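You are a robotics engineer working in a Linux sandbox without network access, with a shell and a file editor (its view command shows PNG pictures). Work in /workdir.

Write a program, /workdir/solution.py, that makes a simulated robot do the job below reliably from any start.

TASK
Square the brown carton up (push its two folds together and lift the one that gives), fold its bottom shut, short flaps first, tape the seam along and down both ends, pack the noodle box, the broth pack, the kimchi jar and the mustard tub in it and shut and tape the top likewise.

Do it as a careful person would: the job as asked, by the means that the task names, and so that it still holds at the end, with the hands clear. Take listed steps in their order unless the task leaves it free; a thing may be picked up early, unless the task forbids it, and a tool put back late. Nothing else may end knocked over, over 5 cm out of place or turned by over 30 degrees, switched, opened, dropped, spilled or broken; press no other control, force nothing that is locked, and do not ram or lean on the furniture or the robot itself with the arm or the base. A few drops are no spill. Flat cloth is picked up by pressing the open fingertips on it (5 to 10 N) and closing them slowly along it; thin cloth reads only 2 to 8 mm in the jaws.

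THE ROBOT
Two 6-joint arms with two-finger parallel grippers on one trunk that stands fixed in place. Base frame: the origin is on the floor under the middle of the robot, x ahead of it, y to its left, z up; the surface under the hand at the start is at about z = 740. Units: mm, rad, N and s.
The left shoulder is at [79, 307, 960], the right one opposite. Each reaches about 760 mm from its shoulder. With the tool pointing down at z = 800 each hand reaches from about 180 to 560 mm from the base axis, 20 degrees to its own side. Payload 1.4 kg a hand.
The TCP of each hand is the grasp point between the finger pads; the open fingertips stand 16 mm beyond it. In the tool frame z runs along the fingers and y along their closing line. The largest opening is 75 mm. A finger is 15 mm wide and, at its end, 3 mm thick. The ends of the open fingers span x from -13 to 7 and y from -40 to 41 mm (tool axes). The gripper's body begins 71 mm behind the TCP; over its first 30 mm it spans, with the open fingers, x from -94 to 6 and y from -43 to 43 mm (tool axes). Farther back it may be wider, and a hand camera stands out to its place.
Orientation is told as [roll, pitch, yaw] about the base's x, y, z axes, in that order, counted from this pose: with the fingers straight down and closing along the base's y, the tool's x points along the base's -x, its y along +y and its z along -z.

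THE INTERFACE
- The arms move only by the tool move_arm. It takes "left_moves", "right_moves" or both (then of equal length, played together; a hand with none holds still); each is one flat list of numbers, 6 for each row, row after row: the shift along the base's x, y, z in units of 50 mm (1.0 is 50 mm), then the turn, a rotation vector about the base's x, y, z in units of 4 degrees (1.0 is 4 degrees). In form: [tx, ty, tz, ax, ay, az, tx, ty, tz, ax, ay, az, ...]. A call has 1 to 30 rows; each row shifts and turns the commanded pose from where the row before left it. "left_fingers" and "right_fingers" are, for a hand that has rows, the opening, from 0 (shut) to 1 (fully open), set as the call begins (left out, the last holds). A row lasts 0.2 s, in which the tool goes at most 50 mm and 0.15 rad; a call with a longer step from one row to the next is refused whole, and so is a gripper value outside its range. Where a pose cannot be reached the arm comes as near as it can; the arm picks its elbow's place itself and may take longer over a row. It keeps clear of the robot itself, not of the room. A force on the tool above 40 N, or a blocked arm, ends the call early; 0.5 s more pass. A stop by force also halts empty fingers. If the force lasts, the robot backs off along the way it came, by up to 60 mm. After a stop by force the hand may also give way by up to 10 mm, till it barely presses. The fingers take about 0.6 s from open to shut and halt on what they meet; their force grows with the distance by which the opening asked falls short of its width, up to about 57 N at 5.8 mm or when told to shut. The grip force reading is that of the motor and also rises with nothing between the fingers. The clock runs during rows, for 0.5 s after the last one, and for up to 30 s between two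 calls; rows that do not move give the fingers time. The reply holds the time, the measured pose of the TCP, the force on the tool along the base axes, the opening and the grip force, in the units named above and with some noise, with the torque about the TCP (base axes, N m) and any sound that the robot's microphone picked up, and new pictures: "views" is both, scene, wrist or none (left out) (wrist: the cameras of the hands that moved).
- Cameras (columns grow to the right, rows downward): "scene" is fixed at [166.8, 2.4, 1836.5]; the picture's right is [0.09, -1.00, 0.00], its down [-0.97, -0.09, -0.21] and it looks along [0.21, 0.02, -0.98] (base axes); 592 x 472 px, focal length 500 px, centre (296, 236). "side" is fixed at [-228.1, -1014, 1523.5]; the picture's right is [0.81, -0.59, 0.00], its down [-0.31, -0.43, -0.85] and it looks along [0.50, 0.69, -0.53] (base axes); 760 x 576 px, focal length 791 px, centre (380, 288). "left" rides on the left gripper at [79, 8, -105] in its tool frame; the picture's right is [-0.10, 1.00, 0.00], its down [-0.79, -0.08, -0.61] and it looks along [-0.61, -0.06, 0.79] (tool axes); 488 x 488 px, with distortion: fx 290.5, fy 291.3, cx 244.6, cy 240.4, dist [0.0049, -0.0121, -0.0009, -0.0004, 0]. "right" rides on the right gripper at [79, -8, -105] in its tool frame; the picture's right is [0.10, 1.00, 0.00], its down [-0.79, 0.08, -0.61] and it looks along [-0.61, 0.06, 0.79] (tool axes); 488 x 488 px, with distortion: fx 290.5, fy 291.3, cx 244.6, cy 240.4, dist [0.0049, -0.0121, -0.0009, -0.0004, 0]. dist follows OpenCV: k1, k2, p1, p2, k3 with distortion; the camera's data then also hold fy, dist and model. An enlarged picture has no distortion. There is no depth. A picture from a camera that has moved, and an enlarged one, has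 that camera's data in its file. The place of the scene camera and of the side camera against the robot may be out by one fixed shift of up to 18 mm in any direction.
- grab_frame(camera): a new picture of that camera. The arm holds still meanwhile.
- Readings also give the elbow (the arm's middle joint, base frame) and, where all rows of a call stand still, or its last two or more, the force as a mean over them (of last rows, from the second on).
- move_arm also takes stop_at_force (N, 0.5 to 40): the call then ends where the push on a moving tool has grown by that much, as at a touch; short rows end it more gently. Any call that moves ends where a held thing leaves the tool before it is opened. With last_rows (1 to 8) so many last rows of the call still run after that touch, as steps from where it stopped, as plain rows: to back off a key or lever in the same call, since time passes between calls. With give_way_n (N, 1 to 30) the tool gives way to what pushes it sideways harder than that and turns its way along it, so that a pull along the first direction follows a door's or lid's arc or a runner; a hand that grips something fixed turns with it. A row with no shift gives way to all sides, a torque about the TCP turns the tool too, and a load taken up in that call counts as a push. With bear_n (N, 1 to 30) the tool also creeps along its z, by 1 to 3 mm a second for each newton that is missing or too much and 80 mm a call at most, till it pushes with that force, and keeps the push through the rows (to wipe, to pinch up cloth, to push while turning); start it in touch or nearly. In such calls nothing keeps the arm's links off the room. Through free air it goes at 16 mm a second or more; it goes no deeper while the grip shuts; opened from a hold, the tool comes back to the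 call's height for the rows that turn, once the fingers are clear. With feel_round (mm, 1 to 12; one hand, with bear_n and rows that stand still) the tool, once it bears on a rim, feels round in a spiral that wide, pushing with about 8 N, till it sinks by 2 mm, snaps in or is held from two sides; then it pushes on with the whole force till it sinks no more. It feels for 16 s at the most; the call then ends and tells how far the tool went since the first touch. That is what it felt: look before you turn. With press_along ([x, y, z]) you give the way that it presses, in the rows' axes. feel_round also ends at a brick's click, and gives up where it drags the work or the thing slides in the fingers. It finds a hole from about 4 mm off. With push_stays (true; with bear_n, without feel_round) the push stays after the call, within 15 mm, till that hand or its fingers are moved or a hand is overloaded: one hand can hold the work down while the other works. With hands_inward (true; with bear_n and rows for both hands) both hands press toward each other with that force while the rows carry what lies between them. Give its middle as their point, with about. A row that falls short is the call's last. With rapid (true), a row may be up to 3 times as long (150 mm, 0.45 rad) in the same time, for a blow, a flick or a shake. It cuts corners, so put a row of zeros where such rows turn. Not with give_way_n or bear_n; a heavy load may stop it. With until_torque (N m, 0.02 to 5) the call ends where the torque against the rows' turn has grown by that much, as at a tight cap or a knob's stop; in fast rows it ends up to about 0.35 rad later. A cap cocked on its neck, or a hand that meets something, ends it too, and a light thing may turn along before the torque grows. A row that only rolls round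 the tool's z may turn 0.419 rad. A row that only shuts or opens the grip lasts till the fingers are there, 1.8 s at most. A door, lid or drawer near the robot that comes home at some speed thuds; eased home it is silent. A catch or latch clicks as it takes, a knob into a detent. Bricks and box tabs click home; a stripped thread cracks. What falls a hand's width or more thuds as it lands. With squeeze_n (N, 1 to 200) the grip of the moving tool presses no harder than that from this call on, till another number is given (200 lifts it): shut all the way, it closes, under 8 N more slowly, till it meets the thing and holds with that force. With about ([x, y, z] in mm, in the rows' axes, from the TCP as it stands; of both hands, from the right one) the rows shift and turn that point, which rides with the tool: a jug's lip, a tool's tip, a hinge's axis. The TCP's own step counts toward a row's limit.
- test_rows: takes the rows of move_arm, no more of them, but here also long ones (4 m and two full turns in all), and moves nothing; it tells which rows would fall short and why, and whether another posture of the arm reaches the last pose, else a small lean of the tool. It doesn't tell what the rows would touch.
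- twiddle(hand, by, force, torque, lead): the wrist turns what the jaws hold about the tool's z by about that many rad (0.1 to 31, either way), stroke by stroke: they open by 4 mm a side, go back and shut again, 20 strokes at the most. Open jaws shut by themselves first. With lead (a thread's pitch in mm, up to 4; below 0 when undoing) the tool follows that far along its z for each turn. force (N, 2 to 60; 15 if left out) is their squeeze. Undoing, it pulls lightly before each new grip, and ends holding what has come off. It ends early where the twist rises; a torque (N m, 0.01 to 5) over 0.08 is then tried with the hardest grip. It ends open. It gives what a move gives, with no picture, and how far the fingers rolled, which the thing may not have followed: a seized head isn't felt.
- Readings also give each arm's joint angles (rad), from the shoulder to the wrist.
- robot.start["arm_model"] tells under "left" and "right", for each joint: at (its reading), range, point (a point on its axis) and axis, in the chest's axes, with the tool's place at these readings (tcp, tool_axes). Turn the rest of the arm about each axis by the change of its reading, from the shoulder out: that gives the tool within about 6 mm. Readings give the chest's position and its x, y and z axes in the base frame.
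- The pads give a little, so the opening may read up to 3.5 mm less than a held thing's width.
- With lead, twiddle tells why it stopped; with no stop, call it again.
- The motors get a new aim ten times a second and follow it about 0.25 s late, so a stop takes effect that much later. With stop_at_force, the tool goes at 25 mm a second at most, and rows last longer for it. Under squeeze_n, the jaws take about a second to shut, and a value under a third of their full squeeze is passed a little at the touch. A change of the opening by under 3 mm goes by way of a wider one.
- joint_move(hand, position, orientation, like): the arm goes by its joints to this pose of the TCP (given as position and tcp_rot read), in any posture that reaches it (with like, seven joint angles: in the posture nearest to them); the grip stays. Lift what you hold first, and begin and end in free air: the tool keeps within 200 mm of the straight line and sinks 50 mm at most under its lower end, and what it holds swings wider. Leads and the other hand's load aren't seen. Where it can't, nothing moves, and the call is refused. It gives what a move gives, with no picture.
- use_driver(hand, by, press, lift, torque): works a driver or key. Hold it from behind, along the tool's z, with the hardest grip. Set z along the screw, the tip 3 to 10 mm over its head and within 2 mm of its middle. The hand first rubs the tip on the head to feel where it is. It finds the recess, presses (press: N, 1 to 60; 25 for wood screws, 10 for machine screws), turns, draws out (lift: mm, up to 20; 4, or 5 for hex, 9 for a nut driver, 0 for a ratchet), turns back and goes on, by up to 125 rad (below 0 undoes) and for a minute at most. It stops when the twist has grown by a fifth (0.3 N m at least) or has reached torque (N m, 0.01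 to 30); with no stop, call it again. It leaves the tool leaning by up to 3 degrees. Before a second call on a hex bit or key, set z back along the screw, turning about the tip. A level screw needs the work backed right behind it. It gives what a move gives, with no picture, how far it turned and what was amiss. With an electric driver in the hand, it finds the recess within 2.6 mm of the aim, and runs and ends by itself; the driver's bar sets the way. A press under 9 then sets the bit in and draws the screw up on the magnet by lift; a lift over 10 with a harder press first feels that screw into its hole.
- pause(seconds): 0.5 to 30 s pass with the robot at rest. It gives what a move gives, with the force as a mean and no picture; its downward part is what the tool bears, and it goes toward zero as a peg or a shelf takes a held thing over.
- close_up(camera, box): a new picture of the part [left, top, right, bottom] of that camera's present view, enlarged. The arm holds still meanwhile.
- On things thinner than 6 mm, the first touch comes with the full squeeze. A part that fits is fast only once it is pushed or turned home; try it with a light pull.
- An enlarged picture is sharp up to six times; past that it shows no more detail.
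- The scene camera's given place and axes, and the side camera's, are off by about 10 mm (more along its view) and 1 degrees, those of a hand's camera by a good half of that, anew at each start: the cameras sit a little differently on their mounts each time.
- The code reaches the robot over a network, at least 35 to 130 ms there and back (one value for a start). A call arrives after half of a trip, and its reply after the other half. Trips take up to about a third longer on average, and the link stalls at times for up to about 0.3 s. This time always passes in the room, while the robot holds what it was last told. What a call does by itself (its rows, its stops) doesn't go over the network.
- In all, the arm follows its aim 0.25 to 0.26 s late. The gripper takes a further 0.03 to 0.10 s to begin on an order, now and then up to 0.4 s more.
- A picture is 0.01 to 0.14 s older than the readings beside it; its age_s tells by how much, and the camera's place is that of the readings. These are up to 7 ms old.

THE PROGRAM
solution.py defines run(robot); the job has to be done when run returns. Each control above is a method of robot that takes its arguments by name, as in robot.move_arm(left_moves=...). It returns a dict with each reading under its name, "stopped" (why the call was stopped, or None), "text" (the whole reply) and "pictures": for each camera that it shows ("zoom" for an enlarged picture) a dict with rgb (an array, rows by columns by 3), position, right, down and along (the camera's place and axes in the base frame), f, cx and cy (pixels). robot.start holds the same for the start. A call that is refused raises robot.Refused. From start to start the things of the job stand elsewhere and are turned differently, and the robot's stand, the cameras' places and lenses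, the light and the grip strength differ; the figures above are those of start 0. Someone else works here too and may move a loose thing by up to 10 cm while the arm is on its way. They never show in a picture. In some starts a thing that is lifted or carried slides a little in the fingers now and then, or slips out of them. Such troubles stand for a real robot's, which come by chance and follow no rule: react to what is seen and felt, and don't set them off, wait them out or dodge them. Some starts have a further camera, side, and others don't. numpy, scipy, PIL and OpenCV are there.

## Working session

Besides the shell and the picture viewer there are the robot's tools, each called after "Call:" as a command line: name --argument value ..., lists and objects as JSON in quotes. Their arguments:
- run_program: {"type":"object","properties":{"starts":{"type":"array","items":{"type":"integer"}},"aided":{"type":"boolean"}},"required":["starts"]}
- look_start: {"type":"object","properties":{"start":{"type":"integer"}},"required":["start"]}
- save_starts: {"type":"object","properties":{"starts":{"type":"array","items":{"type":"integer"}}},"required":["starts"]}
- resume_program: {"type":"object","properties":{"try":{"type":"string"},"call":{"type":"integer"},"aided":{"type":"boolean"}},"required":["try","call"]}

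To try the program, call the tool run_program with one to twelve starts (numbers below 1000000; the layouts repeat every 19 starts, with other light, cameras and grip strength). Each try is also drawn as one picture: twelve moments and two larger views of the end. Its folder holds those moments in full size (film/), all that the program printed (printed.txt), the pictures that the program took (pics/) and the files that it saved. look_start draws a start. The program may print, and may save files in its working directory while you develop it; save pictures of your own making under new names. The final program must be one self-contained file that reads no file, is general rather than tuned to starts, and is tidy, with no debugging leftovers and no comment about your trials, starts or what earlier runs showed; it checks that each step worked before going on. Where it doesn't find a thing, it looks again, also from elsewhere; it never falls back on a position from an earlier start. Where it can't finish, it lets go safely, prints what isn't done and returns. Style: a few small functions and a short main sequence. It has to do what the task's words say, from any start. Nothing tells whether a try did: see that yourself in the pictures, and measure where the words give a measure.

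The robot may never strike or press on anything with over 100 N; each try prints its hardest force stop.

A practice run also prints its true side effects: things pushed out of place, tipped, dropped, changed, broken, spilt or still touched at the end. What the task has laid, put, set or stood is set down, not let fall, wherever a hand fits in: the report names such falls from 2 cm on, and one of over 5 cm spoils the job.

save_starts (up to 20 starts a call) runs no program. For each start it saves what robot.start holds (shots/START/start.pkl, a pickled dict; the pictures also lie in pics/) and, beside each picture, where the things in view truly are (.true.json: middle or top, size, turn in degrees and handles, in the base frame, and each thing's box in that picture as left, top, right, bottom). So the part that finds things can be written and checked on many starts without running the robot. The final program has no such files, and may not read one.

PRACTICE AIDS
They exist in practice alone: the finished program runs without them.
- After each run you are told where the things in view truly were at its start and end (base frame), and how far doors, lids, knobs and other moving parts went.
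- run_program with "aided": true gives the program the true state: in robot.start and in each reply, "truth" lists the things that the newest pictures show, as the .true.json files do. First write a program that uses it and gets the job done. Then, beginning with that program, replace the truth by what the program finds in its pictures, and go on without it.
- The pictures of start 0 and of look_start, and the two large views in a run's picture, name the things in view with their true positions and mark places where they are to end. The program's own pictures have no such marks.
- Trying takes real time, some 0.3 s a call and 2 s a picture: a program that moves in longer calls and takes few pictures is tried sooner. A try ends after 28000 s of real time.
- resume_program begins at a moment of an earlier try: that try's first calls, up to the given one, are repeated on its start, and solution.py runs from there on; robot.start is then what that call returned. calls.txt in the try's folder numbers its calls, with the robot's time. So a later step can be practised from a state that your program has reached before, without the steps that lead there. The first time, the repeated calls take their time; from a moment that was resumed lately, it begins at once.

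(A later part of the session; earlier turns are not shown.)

```bash
cd /workdir && cat src/goods.py; cat sum.sh mt.sh lg.sh pv.sh build.sh
```

```text
# ---------------------------------------------------------------- handling the groceries

def filled(*parts):
    """The corners of convex parts and points between them."""
    return np.unique(np.vstack([(part + (part[:, None] - part) * k / 3).reshape(-1, 3) for part in parts for k in (0, 1)]), axis=0)


HAND_BODY = filled(block(102, 86, 23, vec(-47, 0, -85)), block(34, 50, 34, vec(80, 0, -139)), block(70, 70, 100, vec(-44, 0, -230)))
OPEN_FINGERS = np.vstack([filled(finger(side, OPENING)[1::2]) for side in (-1, 1)] + [block(101, 124, 10, vec(-45, 0, -62))])
OPEN_HAND = np.vstack([HAND_BODY, OPEN_FINGERS])
GRIP_DEPTH, SQUEEZE, CARRY_HEIGHT, RIM = 19, 18, 875, TABLE + UPRIGHT + FLAP

# Where each thing goes: toward the robot from the carton's middle, the height of what it stands on, how far it may
# be off along the carton for the short flaps to pass, the azimuth of the hand's camera, and how deep the hand can go.
Berth = namedtuple('Berth', 'across floor play camera deepest')
PACKING = {'noodle box': Berth(-20, 8, 28, -90, 37), 'broth pack': Berth(-20, 42, 9, -90, 37),
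           'kimchi jar': Berth(45, 4, 13, 180, 58), 'mustard tub': Berth(44, 64, 7, 180, 58)}


def footprint(name, place):
    length, width, _ = GROCERIES[name].size
    if GROCERIES[name].period == 1:
        return place.world(np.vstack([drum(length * k / 2, 0)[::2] for k in range(3)]))
    return place.world(np.array([(a, b, 0) for a in np.linspace(-0.5, 0.5, 11) * length for b in np.linspace(-0.5, 0.5, 4) * width]))


def obstacles(scene, but):
    """The carton, the robot's platform and the groceries other than one."""
    zones = [PLATFORM, Zone(scene.carton, *scene.shape.size)]
    for name, place in scene.things.items():
        if name != but and place:
            length, width, height = GROCERIES[name].size
            round_one = GROCERIES[name].period == 1
            zones.append(Zone(place, 0, 0, height, width / 2) if round_one else Zone(place, length, width, height))
    return zones


def grasps(name, leans=(0,), rolls=(0,)):
    """Ways to grip a thing from above, each as its awkwardness, the fingertips' place and the tool's axes in its frame."""
    length, _, height = GROCERIES[name].size
    step = 20 if GROCERIES[name].period == 1 else 180 if length > OPENING else 90
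    return [(lean / 10 + abs(roll) / 2, (height - GRIP_DEPTH - lean / 5) * Z,
             turn(Z, azimuth) @ turn(Y, -lean) @ turn(X, roll) @ DOWN)
            for lean, roll, azimuth in product(leans, rolls, range(0, 360, step))]


def effort(scene, hand, zones, place, grasp):
    """How awkward a grasp is at a place, by its lean and by what the hand comes near; infinite where it cannot be made."""
    awkward, P, R = grasp[0], place.world(grasp[1]), place.axes @ grasp[2]
    if not hand.reaches(P, R):
        return np.inf
    points = P + (OPEN_HAND - TIP) @ R.T
    gap = min(points[:, 2].min() - TABLE, *[zone.gap(points) for zone in zones])
    behind = (scene.leaflet.local(points) @ vec(1, 0, -0.45)).max()
    return np.inf if gap < 3 else awkward + max(15 - gap, 0) / 2 + np.clip(behind + 15, 0, 50) / 5


def packing_grasp(scene, name, place):
    """The best upright grasp of the right hand that suits the thing's place in the carton, or None."""
    zones, choices = obstacles(scene, name), grasps(name)
    if GROCERIES[name].period > 1:
        choices = choices[1::2] if name == 'broth pack' else choices
    costs = [effort(scene, scene.rig.right, zones, place, grasp) for grasp in choices]
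    return choices[np.argmin(costs)] if min(costs) < 5 else None


def plan_move(scene, name, drawback):
    """A grasp of the left hand, and the best free place to which it can bring a thing with it."""
    hand, start, zones = scene.rig.left, scene.things[name], obstacles(scene, name)
    picks = [(effort(scene, hand, zones, start, grasp), grasp) for grasp in grasps(name, range(0, 51, 10), (0, -10, 10))]
    picks = sorted((pick for pick in picks if pick[0] < np.inf), key=lambda pick: pick[0])[:12]
    check(picks, 'the %s cannot be gripped where it stands' % name)
    best = (np.inf, None, None)
    spots = sorted(product(range(200, 640, 12), range(-60, 420, 12)), key=lambda spot: start.distance(Frame(*spot)))
    for spot, by in product(spots, sorted(range(-90, 91, 15), key=abs)):
        place = Frame(*spot, start.azimuth + by)
        way = start.distance(place) / 60 + abs(by) / 60 + max(norm(place.origin[:2] - SHOULDER['left'][:2]) - 440, 0) / 20
        if way + picks[0][0] >= best[0]:
            continue
        points = footprint(name, place)
        room = min(scene.room_at(points), min(zone.gap(points) for zone in zones) - 6)
        way += drawback(place) + max(24 - room, 0) / 2 if room > 9 else np.inf
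        for cost, grasp in picks:
            if way + cost < best[0]:
                cost += way + effort(scene, hand, zones, place, grasp) - grasp[0]
                best = min(best, (cost, grasp, place), key=lambda plan: plan[0])
    check(best[1], 'there is no room for the %s' % name)
    return best[1:]


def locate(scene, name):
    """Where a thing stands; if the scene camera has not seen it, the left hand goes looking."""
    if scene.things[name] is None:
        places = [Frame(x, scene.carton.origin[1] + y) for y in (260, 430) for x in (380, 560, 260)]
        scene.things[name] = scene.search(scene.rig.left, GROCERIES[name], places)
        check(scene.things[name], 'the %s is not in sight' % name)
    return scene.things[name]


def pick_up(scene, hand, name, grasp, height):
    """Close in on a thing by the hand's camera and grip it; gives how high the table is by that hand's readings."""
    shape, place = GROCERIES[name], scene.things[name]

    def behind(distance):
        R = place.axes @ grasp[2]
        P = place.world(grasp[1]) - distance * R[:, 2]
        return P, hand.leaned(P, R)

    hand.go(*hand.route(*behind(70), height), jaws=OPENING)
    for radius, distances in ((130, (70, 32)), (25, (32, 0))):
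        seen = scene.close_view(hand).find(shape, place, radius, 20, 3) or (place if radius == 25 else None)
        if not seen or seen.distance(scene.things[name]) > 35:
            scene.things[name] = seen and Frame(*seen.origin[:2], seen.azimuth)
            raise Failed('the %s is not where it was' % name)
        place = Frame(*seen.origin[:2], seen.azimuth, np.clip(seen.origin[2], TABLE - 1, TABLE + 10))
        hand.go(*[hand.pose(*behind(distance)) for distance in distances], speed=90)
    hand.grip(0, rows=7, squeeze_n=SQUEEZE)
    width = shape.size[np.argmax(abs(grasp[2][:2, 1]))]
    check(abs(hand.width - width) < 7, 'the fingers missed the %s' % name)
    hand.holds, hand.source = name, behind(0)
    return place.origin[2]


def let_go(hand, drop, highest=np.inf):
    """Lower what a hand holds till it stands, which it should within a drop, and open the jaws a little."""
    check(hand.width > 25, 'the %s slipped out of the fingers' % hand.holds)
    check(hand.lower(drop, 4)[2] < highest, 'the %s would not go down to its place' % hand.holds)
    hand.grip(hand.width + 10, rows=3)
    hand.holds = None


def put_back(hand):
    """Set what a hand holds down where it was picked up."""
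    P, R = hand.source
    hand.go(*hand.route(P + 12 * Z, R, max(hand.where()[2], RIM + 80)), speed=120)
    let_go(hand, 40)


def move_aside(scene, name, drawback):
    hand = scene.rig.left
    locate(scene, name)
    grasp, place = plan_move(scene, name, drawback)
    table = pick_up(scene, hand, name, grasp, CARRY_HEIGHT)
    P, R = place.world(grasp[1]) + (table - TABLE + 12) * Z, place.axes @ grasp[2]
    hand.go(*hand.route(P, R, P[2] + 70), speed=150)
    let_go(hand, 40)
    scene.things[name] = place
    hand.leave(-45 * R[:, 2], speed=100)
    hand.go(*hand.rise(CARRY_HEIGHT))
    scene.find_carton()


def clear(scene, zones, keep=()):
    """Move the groceries that stand in these zones, if possible to where they will not be in the way again."""
    def gap(name, place, zones):
        return min(zone.gap(footprint(name, place)) for zone in zones)

    def drawback(place):
        return np.inf if gap(name, place, zones + [turning_zone(scene)]) < 10 else 4 * (gap(name, place, [handover_zone(scene)]) < 10)

    for name in sorted(scene.things, key=lambda name: -locate(scene, name).origin[1]):
        if name not in keep and gap(name, scene.things[name], zones) == 0:
            persist(scene, move_aside, name, drawback)


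def turning_zone(scene):
    return Zone(scene.station, 0, 0, margin=165)


def handover_zone(scene):
    return Zone(scene.station.moved(205, 50), 90, 170)


def bring_near(scene, name):
    """Have the left hand bring a thing to where the right one can grip it for packing."""
    def drawback(place):
        return 0 if place.origin[1] < 200 and packing_grasp(scene, name, place) else np.inf

    try:
        plan_move(scene, name, drawback)
    except Failed:
        clear(scene, [handover_zone(scene)], keep=[name])
    move_aside(scene, name, drawback)


def find_packed(scene, name):
    berth = PACKING[name]
    return scene.find_inside(GROCERIES[name], scene.carton.moved(0, berth.across, berth.floor, 90 * (name == 'broth pack')))


def stow(scene, name, R, foot, table, error):
    """Lower a thing to its berth, allowing for an error of the hand's readings; gives where these put it."""
    hand, berth = scene.rig.right, PACKING[name]
    spot, height = scene.carton.at(0, berth.across, table - TABLE) - error, (foot - TIP)[2]
    over = spot + (max(berth.floor, berth.deepest - height) + 35) * Z
    hand.go(*hand.line(vec(*spot[:2], max(min(hand.where(foot)[2], table + UPRIGHT + 25), over[2])), over, R, foot), speed=100)
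    let_go(hand, 60, table + berth.floor + height + 24)
    scene.things.pop(name, None)
    left_at = hand.where(foot)
    hand.go(*hand.rise(RIM + 35), speed=120)
    scene.find_carton()
    return left_at


def take_again(hand, name, P, R, foot):
    """Grip a thing in the carton where the hand left it, and lift it a little."""
    hand.go(*hand.route(P + 30 * Z, R, RIM + 15, foot), jaws=hand.width + 5)
    hand.go(hand.pose(P + 3 * Z, R, point=foot), speed=60)
    hand.grip(0, rows=7, squeeze_n=SQUEEZE)
    hand.holds, hand.source = name, (hand.where(), R)
    hand.shift(20 * Z, speed=60)


def pack(scene, name):
    """Put a thing into the carton with the right hand, look where it came to stand, and set that right."""
    if name not in scene.things or (scene.things[name] is None and find_packed(scene, name) is not None):
        scene.things.pop(name, None)
        return
    for _ in range(2):
        if not packing_grasp(scene, name, locate(scene, name)):
            bring_near(scene, name)
    hand, box, berth = scene.rig.right, scene.carton, PACKING[name]
    grasp = packing_grasp(scene, name, scene.things[name])
    check(grasp, 'the right hand cannot grip the %s' % name)
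    table, error = pick_up(scene, hand, name, grasp, RIM + 35), scene.error
    R, foot = aim(-Z, turn(Z, box.azimuth + berth.camera - 90) @ X), TIP + grasp[1][2] * Z
    hand.go(*hand.route(box.at(0, berth.across / 2, UPRIGHT + 45) - error, R, RIM + 25, foot), speed=150)
    for tries_left in (2, 1, 0):
        left_at, seen = stow(scene, name, R, foot, table, error), find_packed(scene, name)
        if seen is None:
            return
        error = (seen - left_at) * (1, 1, 0)
        if abs(scene.carton.local(seen)[0]) < berth.play or not tries_left:
            break
        take_again(hand, name, left_at, R, foot)
    if berth.floor < 10:
        scene.error = error
#!/bin/bash
# sum.sh RUN : one line or so per start
cd /workdir; for d in $(ls -d runs/$1_start* | sort -t t -k3 -n); do n=${d##*start}; echo "$n (L$((n%19))) $(grep -o 'SAVED step.*' $d/log.txt | tail -1) $(tail -1 $d/log.txt) sim $(grep -o '^ *[0-9]*#[0-9]*' $d/log.txt | tail -1)"; grep -E "FAILED" $d/log.txt | awk '{k=$0; sub(/^[^F]*FAILED/,"",k); sub(/.*FAILED/,"",k); if (k!=p) print "     " $0; p=k}' | cut -c1-${W:-200}; done
#!/bin/bash
# mt.sh start t0 t1 : moves between two sim times, compact
cd /workdir; d=$(ls -d runs/*_start$1 | tail -1); [ -n "$RUN" ] && d=runs/${RUN}_start$1
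awk -F'#' -v a=$2 -v b=$3 '$1>=a && $1<=b' $d/moves.txt | sed -E 's/w22//; s/ +/ /g; s/\[ /[/g; s/; the commanded.*one//; s/r tip\[[^]]*\] (F.*ROLLER)/\1/' | if [ -z "$ANG" ]; then sed -E 's/ [lrfb][WBT]=[0-9-]*//g'; else cat; fi | cut -c1-${W:-130}
#!/bin/bash
# lg.sh start [lines] : log of the newest run of a start
cd /workdir; d=$(ls -d runs/*_start$1 | tail -1); echo "== $d"; tail -${2:-60} $d/log.txt | cut -c1-${W:-190}
#!/bin/bash
# pv.sh cols scale start:glob ... : montage of saved pictures of the newest runs
cd /workdir; c=$1; s=$2; shift 2; f=""; for a in "$@"; do d=$(ls -d runs/*_start${a%%:*} | tail -1); f="$f $(ls $d/${a#*:})"; done; python3 tools/cat.py view/a.png $c $s $f
#!/bin/bash
# build.sh [final | extra files...] : concatenates src files into solution.py
cd /workdir; S="src/kin.py src/motion.py src/vision.py src/scene.py src/goods.py src/carton.py src/tape.py src/main.py"
if [ "$1" = final ]; then cat $S > solution.py; else cat $S src/dev.py "$@" > solution.py; fi
mkdir -p /tmp/chk; cd /tmp/chk; python3 -c "import runpy; assert runpy.run_path('/workdir/solution.py')['run']" && python3 /workdir/tools/names.py && echo built
```

```bash
cd /workdir && ./sum.sh 070; cat src/dev.py | head -200
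```

```text
21 (L2) SAVED step 5 real time 945 sim 696#421
     450#209 put_down  FAILED Failed stopped in row 7 (right hand): the held thing left the tool; the commanded pose is now the measured one
     507#235 seize ([50  0 27],R) FAILED Failed the fingers missed the tape gun
     579#274 bear r [ 284 -227  909] R [2 2 0] [172  35  66] 6 FAILED Failed a pose was out of reach
25 (L6) SAVED step 7 real time 773 sim 572#267
     548#256 let_go r 60 792.73 FAILED Failed the right hand met nothing under it
     572#267 find_carton  FAILED Failed the carton is not in any shape that it should have
26 (L7) SAVED step 15 real time 1414 sim 1075#505
28 (L9) SAVED step 5 real time 643 sim 450#218
     424#203 tape 187.00 6 FAILED Failed no tape is seen on the seam
     448#215 find_carton  FAILED Failed the carton is not in any shape that it should have
29 (L10) SAVED step 5 real time 1323 sim 849#453
     395#188 tape 187.00 6 FAILED Failed the tape did not stick to the last end
31 (L12) SAVED step 7 real time 1055 sim 782#364
     504#230 plan_move noodle box FAILED Failed there is no room for the noodle box
     599#272 pack noodle box FAILED Failed the right hand cannot grip the noodle box
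32 (L13) SAVED step 5 real time 1008 sim 694#373
     408#195 put_down  FAILED Failed stopped in row 3 (right hand): the held thing left the tool; the commanded pose is now the measured one
     564#287 tape 187.00 6 FAILED Failed no tape is seen on the seam
     691#370 find_carton (,,,) FAILED Failed the carton is not in any shape that it should have
33 (L14) SAVED step 5 real time 1059 sim 725#350
     351#154 tape 187.00 6 FAILED Failed the tape did not stick to the first end
34 (L15) SAVED step 9 real time 1738 sim 1181#606
     412#197 tape 187.00 6 FAILED Failed the tape did not stick to the last end
     889#448 pick_up l broth pack (1.00,[ 0  0 43],R) 875 FAILED Failed the fingers missed the broth pack
     1022#514 pack kimchi jar FAILED Failed the right hand cannot grip the kimchi jar
35 (L16) SAVED step 7 real time 820 sim 605#272
     533#242 pick_up l noodle box (0.00,[ 0  0 15],R) 875 FAILED Failed the fingers missed the noodle box
     554#250 pick_up l noodle box (0.00,[ 0  0 15],R) 875 FAILED Failed the noodle box is not where it was
38 (L0) SAVED step 5 real time 1182 sim 836#437
     490#228 tape 187.00 6 FAILED Failed no tape is seen on the seam
     743#386 tape 187.00 6 FAILED Failed the tape did not stick to the last end
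     815#426 bear r [ 499 -255  878] R [-2  2  0] [182  39  71] 6 FAILED Failed stopped in row 3 (right hand): the held thing left the tool; the commanded pose is now the measured one
39 (L1) SAVED step 5 real time 1149 sim 784#428
     464#214 tape 187.00 6 FAILED Failed the tape did not stick to the last end
     736#374 tape 187.00 6 FAILED Failed a pose was out of reach
     784#428 put_down  FAILED Refused row 1 steps farther than a row can; nothing moved


# ---- development helpers
import json, pickle, traceback, functools
np.set_printoptions(precision=1, suppress=True, linewidth=200)
_LOG = open('log.txt', 'a')
_RIG = []
def log(*a):
    print(*a, file=_LOG, flush=True)
def show(v):
    if isinstance(v, Frame): return 'F(%.0f,%.0f,%.0f|%.0f)' % (*v.origin, v.azimuth)
    if isinstance(v, np.ndarray): return str(np.round(v)).replace('. ', ' ').replace('.]', ']') if v.ndim == 1 else 'R'
    if isinstance(v, (tuple, list)): return '(' + ','.join(map(show, v[:4])) + ')'
    if isinstance(v, float): return '%.2f' % v
    if isinstance(v, (str, int, bool, np.bool_)) or v is None: return str(v)
    return v.side[0] if isinstance(v, Hand) else ''
def now(): return '%3.0f#%d' % (_RIG[0].last['t'], _RIG[0].robot.n) if _RIG else ''
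def traced(owner, name, extra=None):
    f = owner[name] if isinstance(owner, dict) else getattr(owner, name)
    def g(*a, **k):
        head = name + ' ' + ' '.join(filter(None, map(show, a)))
        try: r = f(*a, **k)
        except Exception as e:
            log(now(), head, 'FAILED', type(e).__name__, str(e)[:150]); raise
        log(now(), head, '->', show(r), extra(*a) if extra else '')
        return r
    if isinstance(owner, dict): owner[name] = g
    else: setattr(owner, name, g)
TRUTH = {}
class Counting:
    def __init__(self, robot, n=0):
        self.robot, self.n, self.start, self.Refused = robot, n, robot.start, robot.Refused
        self.note(robot.start)
    def note(self, r):
        self.seen = {t['name'].replace('brown carton ', ''): t for t in r.get('truth', [])}
        TRUTH.update(self.seen)
    def __getattr__(self, name):
        def call(**k):
            self.n += 1
            r = self.latest = getattr(self.robot, name)(**k); self.note(r)
            return r
        return call
_MOVES = open('moves.txt', 'a')
_BOX = [None]; _STRIP = []
def boxtruth():
    T = _RIG[0].robot.seen
    for a, b in (('front wall', 'back wall'), ('left wall', 'right wall')):
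        if a in T and b in T:
            c = (vec(*T[a]['centre']) + T[b]['centre']) / 2; d = vec(*T[b]['centre']) - T[a]['centre']
            v = np.r_[c, (azimuth_of(d) + (90 if a[0] == 'f' else 0)) % 180]
            break
    else:
        t = T.get('inside top') or T.get('brown carton')
        if not t: return ''
        v = np.r_[t['centre'], t['yaw'] % 180]
    s = 'BOX' + show(v) + ' ' + ' '.join(x for x in angles().split('TRUE')[0].split() if not x.endswith('=90'))
    if s == _BOX[0]: return ''
    _BOX[0] = s
    return s
_play = Rig.play
def _traced_play(rig, paths, *a, **k):
    try: return _play(rig, paths, *a, **k)
    finally:
        r = rig.last
        worst = {h: min(slack(h.side, *p) for p in path) for h, path in paths.items()}
        s = ' | '.join('%s tip%s F%s w%.0f%s' % (h.side[0], show(h.where()), show(h.read('force')), h.width, ' SLACK%.2f' % worst[h] if worst[h] < 0.01 else '') for h in paths)
        if _STRIP and rig.right.holds == 'tape gun' and rig.right in paths: s += ' ROLLER' + show(_STRIP[0].where())
        print(now(), traceback.extract_stack()[-3].name, s, str(r['stopped'] or '').replace('the force on the tool changed by as much as was asked', 'TOUCH')[:45 if 'asked' in str(r['stopped']) else 130], *[l for l in r['text'].split('\n') if 'heard' in l or 'reach' in l], boxtruth(), file=_MOVES, flush=True)
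Rig.play = _traced_play
def angles():
    T = _RIG[0].robot.seen; s = []
    for n in ('right wall', 'left wall'):
        if n in T: s.append('%s=%.0f' % (n[0] + 'W', T[n]['now']))
    for e in ('bottom', 'top'):
        s += ['%s=%.0f' % (n[0] + e[0].upper(), T[k]['now']) for n in ('left', 'right', 'front', 'back') for k in ['%s %s flap' % (n, e)] if k in T and abs(T[k]['now']) > 3]
    if 'front wall' in T and 'back wall' in T: s.append('TRUE' + show((vec(*T['front wall']['centre']) + T['back wall']['centre']) / 2))
    return ' '.join(s)
_N = [0]
def keep(tag, view, shapes=()):
    im = cv2.resize(view.rgb[..., ::-1], None, fx=1.5, fy=1.5)
    for shape, f in shapes:
        if f:
            for u in view.project(view.outline([f.world(p) for p in shape.parts])[0]): cv2.circle(im, (int((u[0] + .5) * 1.5), int((u[1] + .5) * 1.5)), 1, (255, 0, 255), -1)
    _N[0] += 1
    cv2.imwrite('s%02d_%s.jpg' % (_N[0], tag), im)
_view = View.__init__
_PICS = []
def _view_init(self, picture, shift=ZERO):
    _view(self, picture, shift)
    self.rgb = picture['rgb'] if picture.get('dist') is None else cv2.undistort(picture['rgb'], self.lens, np.array(picture['dist'], float))
    self.number = _RIG[0].robot.n
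View.__init__ = _view_init
_find = View.find
def _view_find(self, shape, *a, **k):
    f = _find(self, shape, *a, **k)
    if self.rgb.shape[0] == self.rgb.shape[1]:
        name = ([n for n, s in GROCERIES.items() if s is shape] + ['red tape gun'])[0]; t = TRUTH.get(name)
        log(now(), '  wrist', name[:8], show(f), 'true', t and (t.get('handles', [t['centre']])[0], t['yaw'], t['tilt']))
        keep(name[:3], self, [(shape, f)])
    return f
View.find = _view_find
_FITS = []
_match = Scene.match_carton
def _match_carton(scene, state):
    r = _match(scene, state); _FITS.append(r[0]); return r
Scene.match_carton = _match_carton
def _after_carton(scene, *states):
    keep('box', scene.view, [(scene.shape, scene.carton)] + [(GROCERIES[n], f) for n, f in scene.things.items()])
    s = 'h%.0f misfit %s %s' % (scene.shape.size[2], ' '.join('%.1f' % f for f in _FITS), angles()); _FITS.clear()
    return s
import os, glob, time
class _P(pickle.Pickler):
    def persistent_id(self, o):
        if isinstance(o, type) and globals().get(o.__name__) is o and o.__module__ == __name__: return o.__name__
        if o is FLAT: return 'FLAT'
class _U(pickle.Unpickler):
    def persistent_load(self, name): return globals()[name]
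def _key(r): return np.r_[r['t'], r['left_position'], r['right_position']]
def save(scene, k):
    rig = scene.rig; view, robot, last = scene.view, rig.robot, rig.last
    robot.pause(seconds=0.5); last = rig.last = robot.latest
    scene.view = rig.robot = rig.last = None
    name = '/workdir/states/%s_%d' % (os.path.basename(os.getcwd()), robot.n)
    with open(name + '.pkl', 'wb') as f: _P(f).dump((scene, k, robot.n, TRUTH))
    np.save(name + '.npy', _key(last))
    scene.view, rig.robot, rig.last = view, robot, last
    log(now(), '======== SAVED step', k)
def load(robot):
    names = sorted(glob.glob('/workdir/states/*.npy'), reverse=True)
    name = min(names, key=lambda n: round(norm((np.load(n) - _key(robot.start)) * (3, 1, 1, 1, 1, 1, 1))))
    scene, k, n, truth = _U(open(name[:-3] + 'pkl', 'rb')).load()
    TRUTH.update(truth)
    scene.rig.robot, scene.rig.last = Counting(robot, n), robot.start
    _RIG[:] = [scene.rig]
    log('resumed', name, k, norm(np.load(name) - _key(robot.start)))
    scene.look()
    if scene.gun and scene.gun.grip: scene.gun.grip = Gun.WORK
    return scene, k
def stepper(upto=99, after={}):
    def run(robot):
        t0 = time.time()
        try:
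            scene, k = load(robot) if robot.start['t'] > 1 else (Scene(Rig(robot)), 0)
            for k in range(k, min(upto, len(JOB))):
                _, driver, *step = JOB[k]
                driver(scene, *[globals().get(getattr(s, '__name__', ''), s) for s in step])
                if k in after: after[k](scene)
                save(scene, k + 1)
            log('DONE')
        except Exception:
            log(''.join(traceback.format_exc().splitlines(True)[-9:])[-600:])
            try: snap('fail')
            except Exception: pass
        log('real time %.0f' % (time.time() - t0))
    return run
def snap(tag, camera='scene'):
    keep(tag, View(_RIG[0].picture(camera)))
_rig = Rig.__init__
def _rig_init(self, robot):
    _RIG[:] = [self]; _rig(self, Counting(robot))
Rig.__init__ = _rig_init
traced(Scene, 'find_carton', _after_carton)
traced(Scene, 'place_camera', lambda s: show(s.shift))
traced(Scene, 'find_limits', lambda s: show(s.leaflet) + show(s.edge))
traced(Hand, 'bear')
for _n in ('line_up', 'down_last_end', 'gauge'): traced(Strip, _n, lambda s, *a: show(s.seam) + ' roller' + show(s.roller - Gun.WORK[1].T @ (Gun.ROLLER - Gun.WORK[0])) + ' at' + show(s.where()))
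for _n in ('seize', 'lay', 'take', 'put_down'): traced(Gun, _n, lambda s, *a: show(s.place) + ' w%.1f' % s.hand.width)
traced(globals(), 'survey', lambda s: show(s.station) + ' '.join(n[:3] + show(f) + str(TRUTH.get(n, {}).get('centre', '')) for n, f in s.things.items()))
traced(globals(), 'pick_up', lambda s, h, *a: 'w%.1f mount%s' % (h.width, show(h.mount)))
traced(globals(), 'let_go', lambda h, *a: show(h.where()))
traced(globals(), 'find_packed'); traced(globals(), 'stow', lambda s, *a: show(s.error)); traced(globals(), 'take_again'); traced(Rig, 'listen'); traced(Scene, 'shows_tape')
for _n in ('pry', 'plan_move', 'drag', 'square_up', 'stand_up', 'fold_short_flaps', 'fold_long_flaps', 'swivel', 'lay_down', 'pack', 'hold_both_flaps', 'tape', 'back_off'): traced(globals(), _n)
_roll = Strip.aim
def _strip_aim(s, place, tilt, push=ZERO):
    _STRIP[:] = [s]; return _roll(s, place, tilt, push)
Strip.aim = _strip_aim
def photograph_ends(scene):
    box = scene.carton
    for hand in scene.rig.hands:
        end = box.at(hand.sign * 113, 0, scene.shape.size[2] - 30); out = hand.sign * box.along
        P = end + 150 * out + 60 * Z; R = hand.leaned(P, aim(slant(-out, 25), -out if False else out))
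        hand.go(*hand.route(P, R, TABLE + 300), jaws=OPENING)
        snap('end' + hand.side[0], hand.side)
        hand.go(*hand.rise(TABLE + 300))
    scene.rig.park()
def guarded(f):
    def run(robot):
        try: f(robot)
        except Exception: log(traceback.format_exc()[-700:])
    return run
_offset = fingertip_offset
def fingertip_offset(view, poses):
    d = _offset(view, poses); tips = np.vstack([finger(-1, 0), finger(1, 0)])
    fits = [view.fit([tips], p + d, R, vec(15, 15, 0.01, 0.01, 0.01, 3), 12, 'grey', 'not grey') for p, R in poses]
    log('tips', *[show(f[0] - p) + '%.2f' % f[2] for f, (p, R) in zip(fits, poses)])
    keep('tips', view, [(Shape([p + d + tips @ R.T], 1, '', 1), Frame(0, 0, 0, 0)) for p, R in poses])
    return d
```

```bash
cd /workdir && ./lg.sh 33 60 | head -50; ANG=1 W=190 ./mt.sh 33 195 245
```

```text
== runs/070_start33
446#200 line_up  -> None F(402,-158,927|139) roller[6 2 2] at[-59  41  14]
446#200 listen rip -> 0 
451#203 bear r [ 506 -248  878] R [-2  2  0] [178  37  69] 6 -> [ 495 -238  877] 
457#210 gauge [1 0 0] [-124   -0   -0] -> None F(402,-158,927|139) roller[ 7 -1  3] at[-124    0   -8]
457#210 listen rip -> 0 
469#215 tape 187.00 6 FAILED Failed the tape did not stick to the first end
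486#223 put_down  -> None F(459,-560,746|52) w59.8
493#227 back_off  -> None 
493#228 find_carton  -> F(480,45,740|124) h190 misfit 5.3 
510#234 swivel 187.00 F(400,-170,740|145) 6 -> None 
516#236 find_carton  -> F(406,-154,740|141) h190 misfit 2.7 rB=95 fB=53
521#238   wrist red tape F(458,-562,747|53) true ([462.0, -554.0, 769.0], 53.0, 0)
523#240   wrist red tape F(458,-563,748|53) true ([462.0, -554.0, 769.0], 53.0, 0)
524#242   wrist red tape F(458,-563,747|53) true ([462.0, -554.0, 769.0], 53.0, 0)
528#244 seize ([50  0 27],R) -> None F(458,-563,747|53) w22.0
530#245 take  -> None F(458,-563,747|53) w22.0
549#250 hold_both_flaps l F(406,-154,927|141) -> None 
553#253 bear r [ 292 -214  909] R [2 2 0] [172  35  66] 6 -> [ 297 -207  908] 
557#257 bear r [ 385 -290  909] R [2 2 0] [172  35  66] 6 -> [ 386 -282  908] 
561#260 bear r [ 426 -239  953] R [ 0  0 -6] [172  35  66] 6 -> [ 414 -237  947] 
562#261 gauge [-0 -0 -1] [ 0  0 14] -> None F(400,-161,927|140) roller[7 2 3] at[-58  47  14]
562#261 line_up  -> None F(400,-161,927|140) roller[7 2 3] at[-58  47  14]
562#261 listen rip -> 0 
567#264 bear r [ 506 -250  878] R [-2  2  0] [178  37  69] 6 -> [ 493 -242  877] 
573#271 gauge [1 0 0] [-124   -0   -0] -> None F(400,-161,927|140) roller[ 7 -0  3] at[-123   -1   -7]
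573#271 listen rip -> 0 
585#276 tape 187.00 6 FAILED Failed the tape did not stick to the first end
602#284 put_down  -> None F(458,-563,747|53) w59.8
609#288 back_off  -> None 
609#289 find_carton  -> F(487,46,740|128) h190 misfit 4.6 
626#295 swivel 187.00 F(400,-170,740|145) 6 -> None 
632#297 find_carton  -> F(405,-158,740|140) h190 misfit 2.8 rB=95 fB=53
637#299   wrist red tape F(458,-566,748|54) true ([462.0, -557.0, 769.0], 55.0, 0)
639#301   wrist red tape F(458,-566,748|54) true ([462.0, -557.0, 769.0], 55.0, 0)
640#303   wrist red tape F(458,-566,748|54) true ([462.0, -557.0, 769.0], 55.0, 0)
644#305 seize ([50  0 27],R) -> None F(458,-566,748|54) w22.0
646#306 take  -> None F(458,-566,748|54) w22.0
665#311 hold_both_flaps l F(405,-158,927|140) -> None 
669#314 bear r [ 292 -217  909] R [2 2 0] [172  35  66] 6 -> [ 296 -210  910] 
673#318 bear r [ 384 -293  909] R [2 2 0] [172  35  66] 6 -> [ 386 -286  908] 
677#321 bear r [ 426 -242  953] R [ 0  0 -6] [172  35  66] 6 -> [ 417 -241  948] 
678#322 gauge [-0 -0 -1] [ 0  0 14] -> None F(400,-165,927|140) roller[8 3 3] at[-62  45  14]
678#322 line_up  -> None F(400,-165,927|140) roller[8 3 3] at[-62  45  14]
678#322 listen rip -> 0 
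682#325 bear r [ 505 -253  878] R [-2  2  0] [179  38  70] 6 -> [ 492 -245  877] 
689#332 gauge [1 0 0] [-124   -0   -0] -> None F(400,-165,927|140) roller[ 8 -1  3] at[-124   -0   -6]
689#332 listen rip -> 0 
700#337 tape 187.00 6 FAILED Failed the tape did not stick to the first end
718#345 put_down  -> None F(458,-566,748|54) w59.8
200#79 fold_long_flaps l tip[486 10 996] F[0 0 -0] w0 | r tip[275 -156 1048] F[0 0 -1] w75 BOX[388 -150 871 94] rW=87 lW=87 lB=106 rB=107 bB=-10
202#80 fold_long_flaps l tip[490 -141 985] F[-3 1 0] w0 | r tip[279 -157 986] F[-1 0 1] w75 
205#81 fold_long_flaps l tip[419 -139 921] F[2 0 2] w0 | r tip[353 -148 934] F[0 -0 5] w75 BOX[338 -147 871 87] rW=92 lW=92 lB=98 rB=96 bB=4 fT=4
212#83 fold_long_flaps l tip[456 -43 1028] F[0 -0 0] w0 | r tip[310 -154 1062] F[0 1 -1] w75 BOX[335 -150 871 87] rW=91 lW=91 lB=98 rB=96 fB=51 bB=4
217#84 look l tip[182 537 1009] F[1 0 0] w0 | r tip[179 -537 1008] F[-0 0 0] w75 BOX[258 -148 871 87] rW=91 rB=96 fB=51 bB=4
224#87 swivel l tip[382 9 1016] F[-2 1 -1] w0 | r tip[317 -310 1018] F[0 0 -0] w0 BOX[335 -150 871 87] rW=91 lW=91 lB=98 rB=96 fB=51 bB=4
225#88 squeeze l tip[377 -11 901] F[0 1 2] w0 | r tip[322 -289 903] F[0 0 1] w0 
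227#89 squeeze l tip[370 -46 909] F[3 2 0] w0 | r tip[324 -258 907] F[-1 -3 0] w0 BOX[336 -142 872 86] rW=87 lW=87 lB=98 rB=96 fB=51 bB=4
231#90 squeeze l tip[311 -109 905] F[-6 8 -0] w0 | r tip[495 -235 902] F[5 -5 0] w0 BOX[396 -179 872 147] rW=87 lW=87 lB=98 rB=96 fB=51 bB=11
233#91 squeeze l tip[281 -94 903] F[1 -2 -0] w0 | r tip[518 -247 903] F[-2 1 -1] w0 BOX[396 -182 871 148] rW=87 lW=87 lB=98 rB=96 fB=51 bB=4
234#92 swivel l tip[269 -78 1017] F[-1 -0 -2] w0 | r tip[532 -263 1016] F[-2 1 -2] w0 
240#93 look l tip[178 534 1008] F[1 0 0] w0 | r tip[181 -536 1005] F[0 -2 0] w0 BOX[396 -182 871 148] rW=87 lW=87 lB=98 rB=96 fB=51
```

```bash
cd /workdir && for d in runs/06[6-9]_start* runs/070_start*; do echo "$d $(grep -E 'fold_long_flaps|fold_short' $d/moves.txt | grep -o 'fold_[ls]\|BOX.*' | tr '\n' ' ' | sed -E 's/ [lr]W=[0-9]*//g; s/ [lr][BT]=[0-9-]*//g; s/fold_s //g; s/fold_l /|/g; s/BOX//g' | sed -E 's/\[ */[/g' | cut -c1-330)"; done | grep '|' | sed -E 's/^runs\/([0-9]*)_start([0-9]*) [^|]*/\1 \2 /' | cut -c1-200
```

```text
066 6 ||||||||
067 19 ||||
067 23 ||||||||
067 24 ||||
067 28 ||||
068 19 |[402 -158  871   91] bB=-5 ||[399 -154  871   90] bB=89 |[399 -154  871   90] fB=51 bB=50 [400 -168  797   91] [399 -166  797   90] [399 -166  797   90] |[399 -166  797   90] ||[396 -164  797 
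068 20 |[393 -157  871   96] bB=-7 ||[384 -157  871   96] fB=91 bB=88 |[384 -158  871   96] fB=51 bB=49 
068 21 |[402 -161  871   97] ||[398 -164  871  102] fB=79 bB=84 |[398 -165  871  102] fB=44 bB=47 
068 24 |[384 -164  871   96] ||[386 -160  871   97] bB=79 |[386 -160  871   97] fB=51 bB=44 [422 -155  798   97] [422 -155  798   96] [422 -155  798   97] |[422 -155  798   97] ||[420 -155  798   97] 
068 28 |[390 -156  871   98] bB=-11 ||[384 -158  871  102] fB=79 bB=84 |[384 -158  871  102] fB=44 bB=47 
068 31 |[417 -130  871   94] bB=-6 ||[422 -128  871   93] |[422 -128  871   93] fB=51 bB=51 [438 -144  797   89] [437 -144  797   88] [437 -143  797   88] |[437 -143  797   88] |||[437 -143  797   88]
069 21 |[403 -158  871   95] ||[396 -158  871  100] fB=79 bB=81 |[396 -158  871  100] fB=44 bB=46 [404 -171  797   90] [404 -168  797   90] [402 -168  797   91] [402 -170  797   91] [401 -170  797   9
069 22 |[321 -161  871   93] bB=-5 ||[316 -157  871   91] fB=91 bB=88 |[316 -157  871   91] fB=51 bB=49 [406 -173  797   90] [406 -173  797   90] [406 -173  797   90] |[482 -169  797   90] ||[481 -169
069 26 |[379 -154  871   95] bB=-8 ||[372 -150  871   94] bB=88 |[372 -150  871   94] fB=51 bB=49 
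069 28 |[385 -157  871   98] bB=-10 ||[378 -158  871  102] fB=76 bB=84 |[378 -158  871  102] fB=42 bB=47 
069 29 |[400 -165  871   97] ||[402 -165  871  100] bB=89 |[400 -165  871  100] fB=51 bB=50 
069 31 |[409 -128  871   94] bB=-10 ||[408 -126  871   94] bB=86 |[408 -126  871   94] fB=51 bB=48 
070 21 |[406 -158  871   95] ||[398 -160  871  100] fB=81 bB=82 |[398 -160  871  100] fB=45 bB=46 
070 25 |[410 -109  871  101] ||[412 -110  871  101] bB=85 bT=3 |[410 -110  871  102] fB=51 bB=48 
070 26 |[378 -154  871   93] bB=-11 ||[370 -150  871   94] bB=87 |[372 -150  871   94] fB=51 bB=49 [398 -167  797   88] fT=-8 [398 -167  797   88] [398 -167  797   88] fT=-8 |[475 -166  797   88] fT=-
070 28 |[390 -158  871   96] bB=-7 ||[385 -160  871  100] fB=76 bB=83 |[385 -160  871  100] fB=42 bB=46 
070 29 |[394 -172  871   97] ||[395 -171  871  100] bB=89 bT=3 |[394 -172  871  101] fB=51 bB=50 
070 31 |[425 -139  871   97] bB=-7 ||[431 -137  871   97] fB=86 bB=88 |[432 -137  871   97] fB=50 bB=50 
070 32 |[403 -159  871   91] bB=-4 ||[398 -158  871   91] fB=80 bB=86 |[398 -158  871   91] fB=44 bB=48 
070 33 |[388 -150  871   94] bB=-10 ||[338 -147  871   87] bB=4 fT=4 |[335 -150  871   87] fB=51 bB=4 
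070 34 |[398 -154  871   96] bB=-5 ||[404 -150  871   95] bB=84 |[404 -151  871   95] fB=51 bB=47 
070 35 |[395 -155  871   96] bB=-6 ||[394 -153  871   97] bB=87 |[394 -154  871   98] fB=51 bB=49 
070 38 |[391 -165  871   92] bB=-7 ||[383 -164  871   95] bB=88 |[382 -164  871   95] fB=51 bB=50 
070 39 |[396 -160  871   98] bB=-5 ||[387 -160  871   99] fB=91 bB=87 fT=4 bT=-3 |[388 -160  871  100] fB=52 bB=49 
```

```bash
cd /workdir && grep -E "^ *(19|20|21)[0-9]#" runs/070_start33/log.txt | cut -c1-170; ./lg.sh 25 32; ANG=1 W=170 ./mt.sh 25 520 575
```

```text
193#77 find_carton (,,) -> F(386,-148,740|94) h262 misfit 1.8 rW=87 rB=107
193#77 fold_short_flaps 187.00 -> None 
195#78 ======== SAVED step 4
217#85 find_carton (,,) -> F(348,-150,740|78) h236 misfit 5.4 rW=91 rB=96 fB=51 bB=4
217#85 fold_long_flaps 187.00 -> None 
219#86 ======== SAVED step 5
== runs/070_start25
458#218 find_carton (,,,) (,,,) -> F(377,-118,740|96) h157 misfit 2.2 4.8 rW=90
477#226 stand_up 115.50 -> None 
482#228 find_carton (,,,) (,,,) -> F(404,-119,740|92) h190 misfit 2.9 6.2 rW=90
482#228 shows_tape  -> False 
484#229 ======== SAVED step 7
484#229 plan_move noodle box -> ((0.00,[ 0  0 15],R),F(356,96,740|7)) 
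484#229 plan_move noodle box -> ((0.00,[ 0  0 15],R),F(356,96,740|7)) 
492#231   wrist noodle b F(409,261,741|-7) true ([411.0, 259.0, 757.0], -8.0, 0)
493#233   wrist noodle b F(410,260,739|-7) true ([411.0, 259.0, 757.0], -8.0, 0)
498#235 pick_up l noodle box (0.00,[ 0  0 15],R) 875 -> 739.00 w47.9 mount[ 1 -1  2]
508#239 let_go l 40 -> None [355  97 755]
513#243 find_carton  -> F(403,-119,740|92) h190 misfit 2.9 rW=90
520#245   wrist noodle b F(353,97,744|2) true ([355.0, 93.0, 757.0], 6.0, 0)
522#247   wrist noodle b F(355,96,746|2) true ([355.0, 93.0, 757.0], 6.0, 0)
527#249 pick_up r noodle box (0.00,[ 0  0 15],R) 965.50 -> 745.73 w48.3 mount[-5  8 -2]
548#256 let_go r 60 792.73 FAILED Failed the right hand met nothing under it
548#256 stow noodle box R [-3  0 31] 745.73 [0 0 0] FAILED Failed the right hand met nothing under it
548#256 pack noodle box FAILED Failed the right hand met nothing under it
563#261 let_go r 40 -> None [352  96 744]
572#265 back_off  -> None 
572#267 find_carton  FAILED Failed the carton is not in any shape that it should have
  File "solution.py", line 1529, in persist
    scene.find_carton()
    ~~~~~~~~~~~~~~~~~^^
  File "solution.py", line 1602, in g
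    try: r = f(*a, **k)
             ~^^^^^^^^^
  File "solution.py", line 670, in find_carton
    raise Failed('the carton is not in any shape that it should have')
<run_path>.Failed: the carton is not in any shape that it should have

real time 773
520#244 pick_up r tip[356 101 825] F[-2 -2 0] w75 BOX[479 -133 797 90] lB=95 rB=96 fB=91 bB=91
522#246 pick_up r tip[352 98 790] F[2 3 0] w75 
524#248 pick_up r tip[354 97 761] F[1 1 0] w75 
527#249 grip r tip[354 96 759] F[1 2 -0] w48 
534#250 pack r tip[413 -118 915] F[1 1 -1] w48 BOX[402 -132 797 89] lB=95 fB=91 bB=91
536#251 stow r tip[443 -86 831] F[-2 2 25] w48 BOX[410 -117 825 91] lB=95 rB=96 fB=91 bB=91 lT=12
538#252 grip r tip[422 -116 826] F[-0 0 -2] w48 BOX[412 -120 797 93] lB=95 rB=95 fB=91 bB=91
540#253 grip r tip[422 -117 812] F[1 1 -2] w48 
543#254 grip r tip[422 -116 796] F[-0 0 -1] w48 
545#255 grip r tip[422 -116 781] F[0 0 -2] w48 
548#256 grip r tip[430 -113 770] F[-0 1 -1] w48 BOX[413 -120 799 93] lB=94 rB=95 fB=91 bB=91
559#259 _traced_play r tip[351 94 740] F[1 -1 25] w48 BOX[260 -22 855 59] lB=93 lT=-3
559#259 put_back r tip[351 94 740] F[1 -1 25] w48 
561#260 grip r tip[352 95 744] F[-1 -3 4] w48 BOX[260 -22 855 56] lB=93 lT=-4
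563#261 grip r tip[352 96 744] F[2 1 7] w58 BOX[258 -22 855 45] lB=93 lT=-4
564#262 grip r tip[353 98 745] F[2 4 6] w70 BOX[256 -22 855 45] lB=93 lT=-4
565#263 shift r tip[354 94 783] F[-2 -2 -0] w70 
567#264 back_off r tip[356 93 992] F[-1 -2 -2] w70 BOX[226 82 884 62] lB=93 lT=-18
572#265 back_off r tip[180 -534 1008] F[0 -1 2] w70 BOX[284 43 850 63] lB=93 lT=-18
```

```bash
cd /workdir && for d in runs/069_start* runs/070_start*; do echo "$d $(grep -E 'place_camera' $d/log.txt | sed -E 's/.*None//') $(grep -E '^tips' $d/log.txt | tail -1)"; grep -E 'find_packed|stow ' $d/log.txt | cut -c1-120; done | sed 's/runs\///'
```

```text
069_start21  [ -2  34 -13] tips [-10 -25  -0]0.56 [ -4 -27   0]0.52
069_start22  [ -9  17 -18] tips [ 1 -7 -0]0.59 [ -1 -10   0]0.48
069_start26  [  5 -13  14] tips [-13  25   0]0.57 [-15  17   0]0.60
069_start28  [-23   8  20] tips [22  5 -0]0.66 [ 8 -5  0]0.65
069_start29  [-5 20 -7] tips [ -8 -15  -0]0.57 [ 0 -8 -0]0.50
069_start31  [ -6 -23   2] tips [-4 34 -0]0.57 [-4 27  0]0.53
070_start21  [ -2  34 -13] tips [ -9 -25  -0]0.56 [ -5 -27   0]0.52
070_start25  [-5 -3 -3] tips [-9 10 -0]0.63 [ 0 12  0]0.62
548#256 stow noodle box R [-3  0 31] 745.73 [0 0 0] FAILED Failed the right hand met nothing under it
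070_start26  [  4 -14  14] tips [-13  25  -0]0.57 [-15  17   0]0.55
553#258 stow noodle box R [-3  0 31] 743.24 [0 0 0] -> [ 420 -166  759] [0 0 0]
553#258 find_packed noodle box -> [ 416 -173  748] 
657#304 stow broth pack R [-3  0 61] 739.00 [-4 -8 -0] -> [ 414 -167  770] [-4 -8 -0]
657#304 find_packed broth pack -> [ 411 -173  782] 
763#352 stow kimchi jar R [-3  0 57] 747.59 [-4 -8 -0] -> [ 353 -161  751] [-4 -8 -0]
763#352 find_packed kimchi jar -> None 
846#385 stow mustard tub R [-3  0 37] 743.77 [-4 -8 -0] -> [ 361 -162  801] [-4 -8 -0]
846#385 find_packed mustard tub -> [ 361 -168  804] 
070_start28  [-22   8  20] tips [22  5 -0]0.69 [ 8 -5  0]0.68
070_start29  [-4 20 -7] tips [ -8 -15  -0]0.59 [ 0 -8 -0]0.50
070_start31  [ -4 -23   2] tips [-4 34  0]0.57 [-6 27  0]0.53
070_start32  [22  9 -6] tips [-30   1  -0]0.69 [-32  -3   0]0.72
070_start33  [  6 -33   7] tips [-13  49  -0]0.59 [-17  34   0]0.59
070_start34  [-8  8 -5] tips [-2  3  0]0.62 [ 2 -5  0]0.57
872#441 stow noodle box R [-3  0 31] 747.04 [0 0 0] -> [ 427 -151  757] [0 0 0]
872#441 find_packed noodle box -> [ 426 -154  748] 
970#485 stow broth pack R [-3  0 61] 739.16 [-1 -3 -0] -> [ 412 -158  775] [-1 -3 -0]
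970#485 find_packed broth pack -> [ 414 -145  782] 
070_start35  [-18  -8 -13] tips [ 9 17  0]0.57 [ 9 14  0]0.43
070_start38  [ 4 -6  6] tips [-12  16   0]0.68 [-14  12   0]0.64
070_start39  [  1 -19   2] tips [-13  31   0]0.62 [-6 23  0]0.58
```

```bash
cd /workdir && ./lg.sh 31 400 | grep -A45 "SAVED step 7" | cut -c1-150
```

```text
504#230 ======== SAVED step 7
504#230 plan_move noodle box FAILED Failed there is no room for the noodle box
504#230 plan_move kimchi jar -> ((0.00,[ 0  0 41],R),F(356,144,740|-0)) 
514#232   wrist kimchi j F(412,92,745|-1) true ([407.0, 102.0, 770.0], -3.0, 0)
516#234   wrist kimchi j F(409,92,744|-0) true ([407.0, 102.0, 770.0], -3.0, 0)
521#236 pick_up l kimchi jar (0.00,[ 0  0 41],R) 875 -> 743.84 w53.1 mount[ 1  2 -8]
530#240 let_go l 40 -> None [354 143 784]
536#244 find_carton  -> F(429,-144,740|89) h190 misfit 2.1 rW=88
536#244 plan_move noodle box -> ((0.00,[ 0  0 15],R),F(404,48,740|-157)) 
544#246   wrist noodle b F(575,193,748|-82) true ([568.0, 195.0, 757.0], -82.0, 0)
546#248   wrist noodle b F(574,195,750|-82) true ([568.0, 195.0, 757.0], -82.0, 0)
551#250 pick_up l noodle box (0.00,[ 0  0 15],R) 875 -> 749.58 w48.4 mount[  3   1 -10]
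562#254 let_go l 40 -> None [404  48 762]
568#258 find_carton  -> F(429,-144,740|89) h190 misfit 2.0 rW=88
568#258 plan_move noodle box -> ((0.00,[ 0  0 15],R),F(404,48,740|-158)) 
568#258 plan_move noodle box -> ((0.00,[ 0  0 15],R),F(404,48,740|-158)) 
576#260   wrist noodle b F(410,50,743|-158) true ([406.0, 59.0, 757.0], -158.0, 0)
578#262   wrist noodle b F(409,49,743|-158) true ([406.0, 59.0, 757.0], -158.0, 0)
583#264 pick_up l noodle box (0.00,[ 0  0 15],R) 875 -> 742.55 w48.7 mount[-0  1 -4]
592#268 let_go l 40 -> None [406  49 759]
599#272 find_carton  -> F(429,-144,740|89) h190 misfit 2.0 rW=88
599#272 pack noodle box FAILED Failed the right hand cannot grip the noodle box
601#273 back_off  -> None 
601#274 find_carton  -> F(429,-144,740|89) h190 misfit 2.1 rW=88
601#274 plan_move noodle box -> ((0.00,[ 0  0 15],R),F(404,48,740|-158)) 
601#274 plan_move noodle box -> ((0.00,[ 0  0 15],R),F(404,48,740|-158)) 
608#276   wrist noodle b F(408,48,744|-158) true ([404.0, 57.0, 757.0], -158.0, 0)
610#278   wrist noodle b F(406,47,744|-159) true ([404.0, 57.0, 757.0], -158.0, 0)
616#280 pick_up l noodle box (0.00,[ 0  0 15],R) 875 -> 744.37 w48.4 mount[ 1  1 -6]
624#284 let_go l 40 -> None [403  47 759]
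630#288 find_carton  -> F(430,-144,740|89) h190 misfit 2.1 rW=88
630#288 plan_move noodle box -> ((0.00,[ 0  0 15],R),F(404,48,740|-159)) 
630#288 plan_move noodle box -> ((0.00,[ 0  0 15],R),F(404,48,740|-159)) 
637#290   wrist noodle b F(409,46,743|-158) true ([403.0, 55.0, 757.0], -159.0, 0)
639#292   wrist noodle b F(406,45,743|-159) true ([403.0, 55.0, 757.0], -159.0, 0)
644#294 pick_up l noodle box (0.00,[ 0  0 15],R) 875 -> 743.22 w48.7 mount[ 0  1 -5]
653#298 let_go l 40 -> None [404  47 758]
660#302 find_carton  -> F(429,-144,740|89) h190 misfit 2.0 rW=88
660#302 pack noodle box FAILED Failed the right hand cannot grip the noodle box
662#303 back_off  -> None 
662#304 find_carton  -> F(430,-144,740|89) h190 misfit 2.1 rW=88
662#304 plan_move noodle box -> ((0.00,[ 0  0 15],R),F(404,48,740|-159)) 
662#304 plan_move noodle box -> ((0.00,[ 0  0 15],R),F(404,48,740|-159)) 
668#306   wrist noodle b F(408,45,745|-159) true ([402.0, 55.0, 757.0], -159.0, 0)
670#308   wrist noodle b F(405,44,743|-159) true ([402.0, 55.0, 757.0], -159.0, 0)
675#310 pick_up l noodle box (0.00,[ 0  0 15],R) 875 -> 742.84 w48.7 mount[ 0  1 -5]
```

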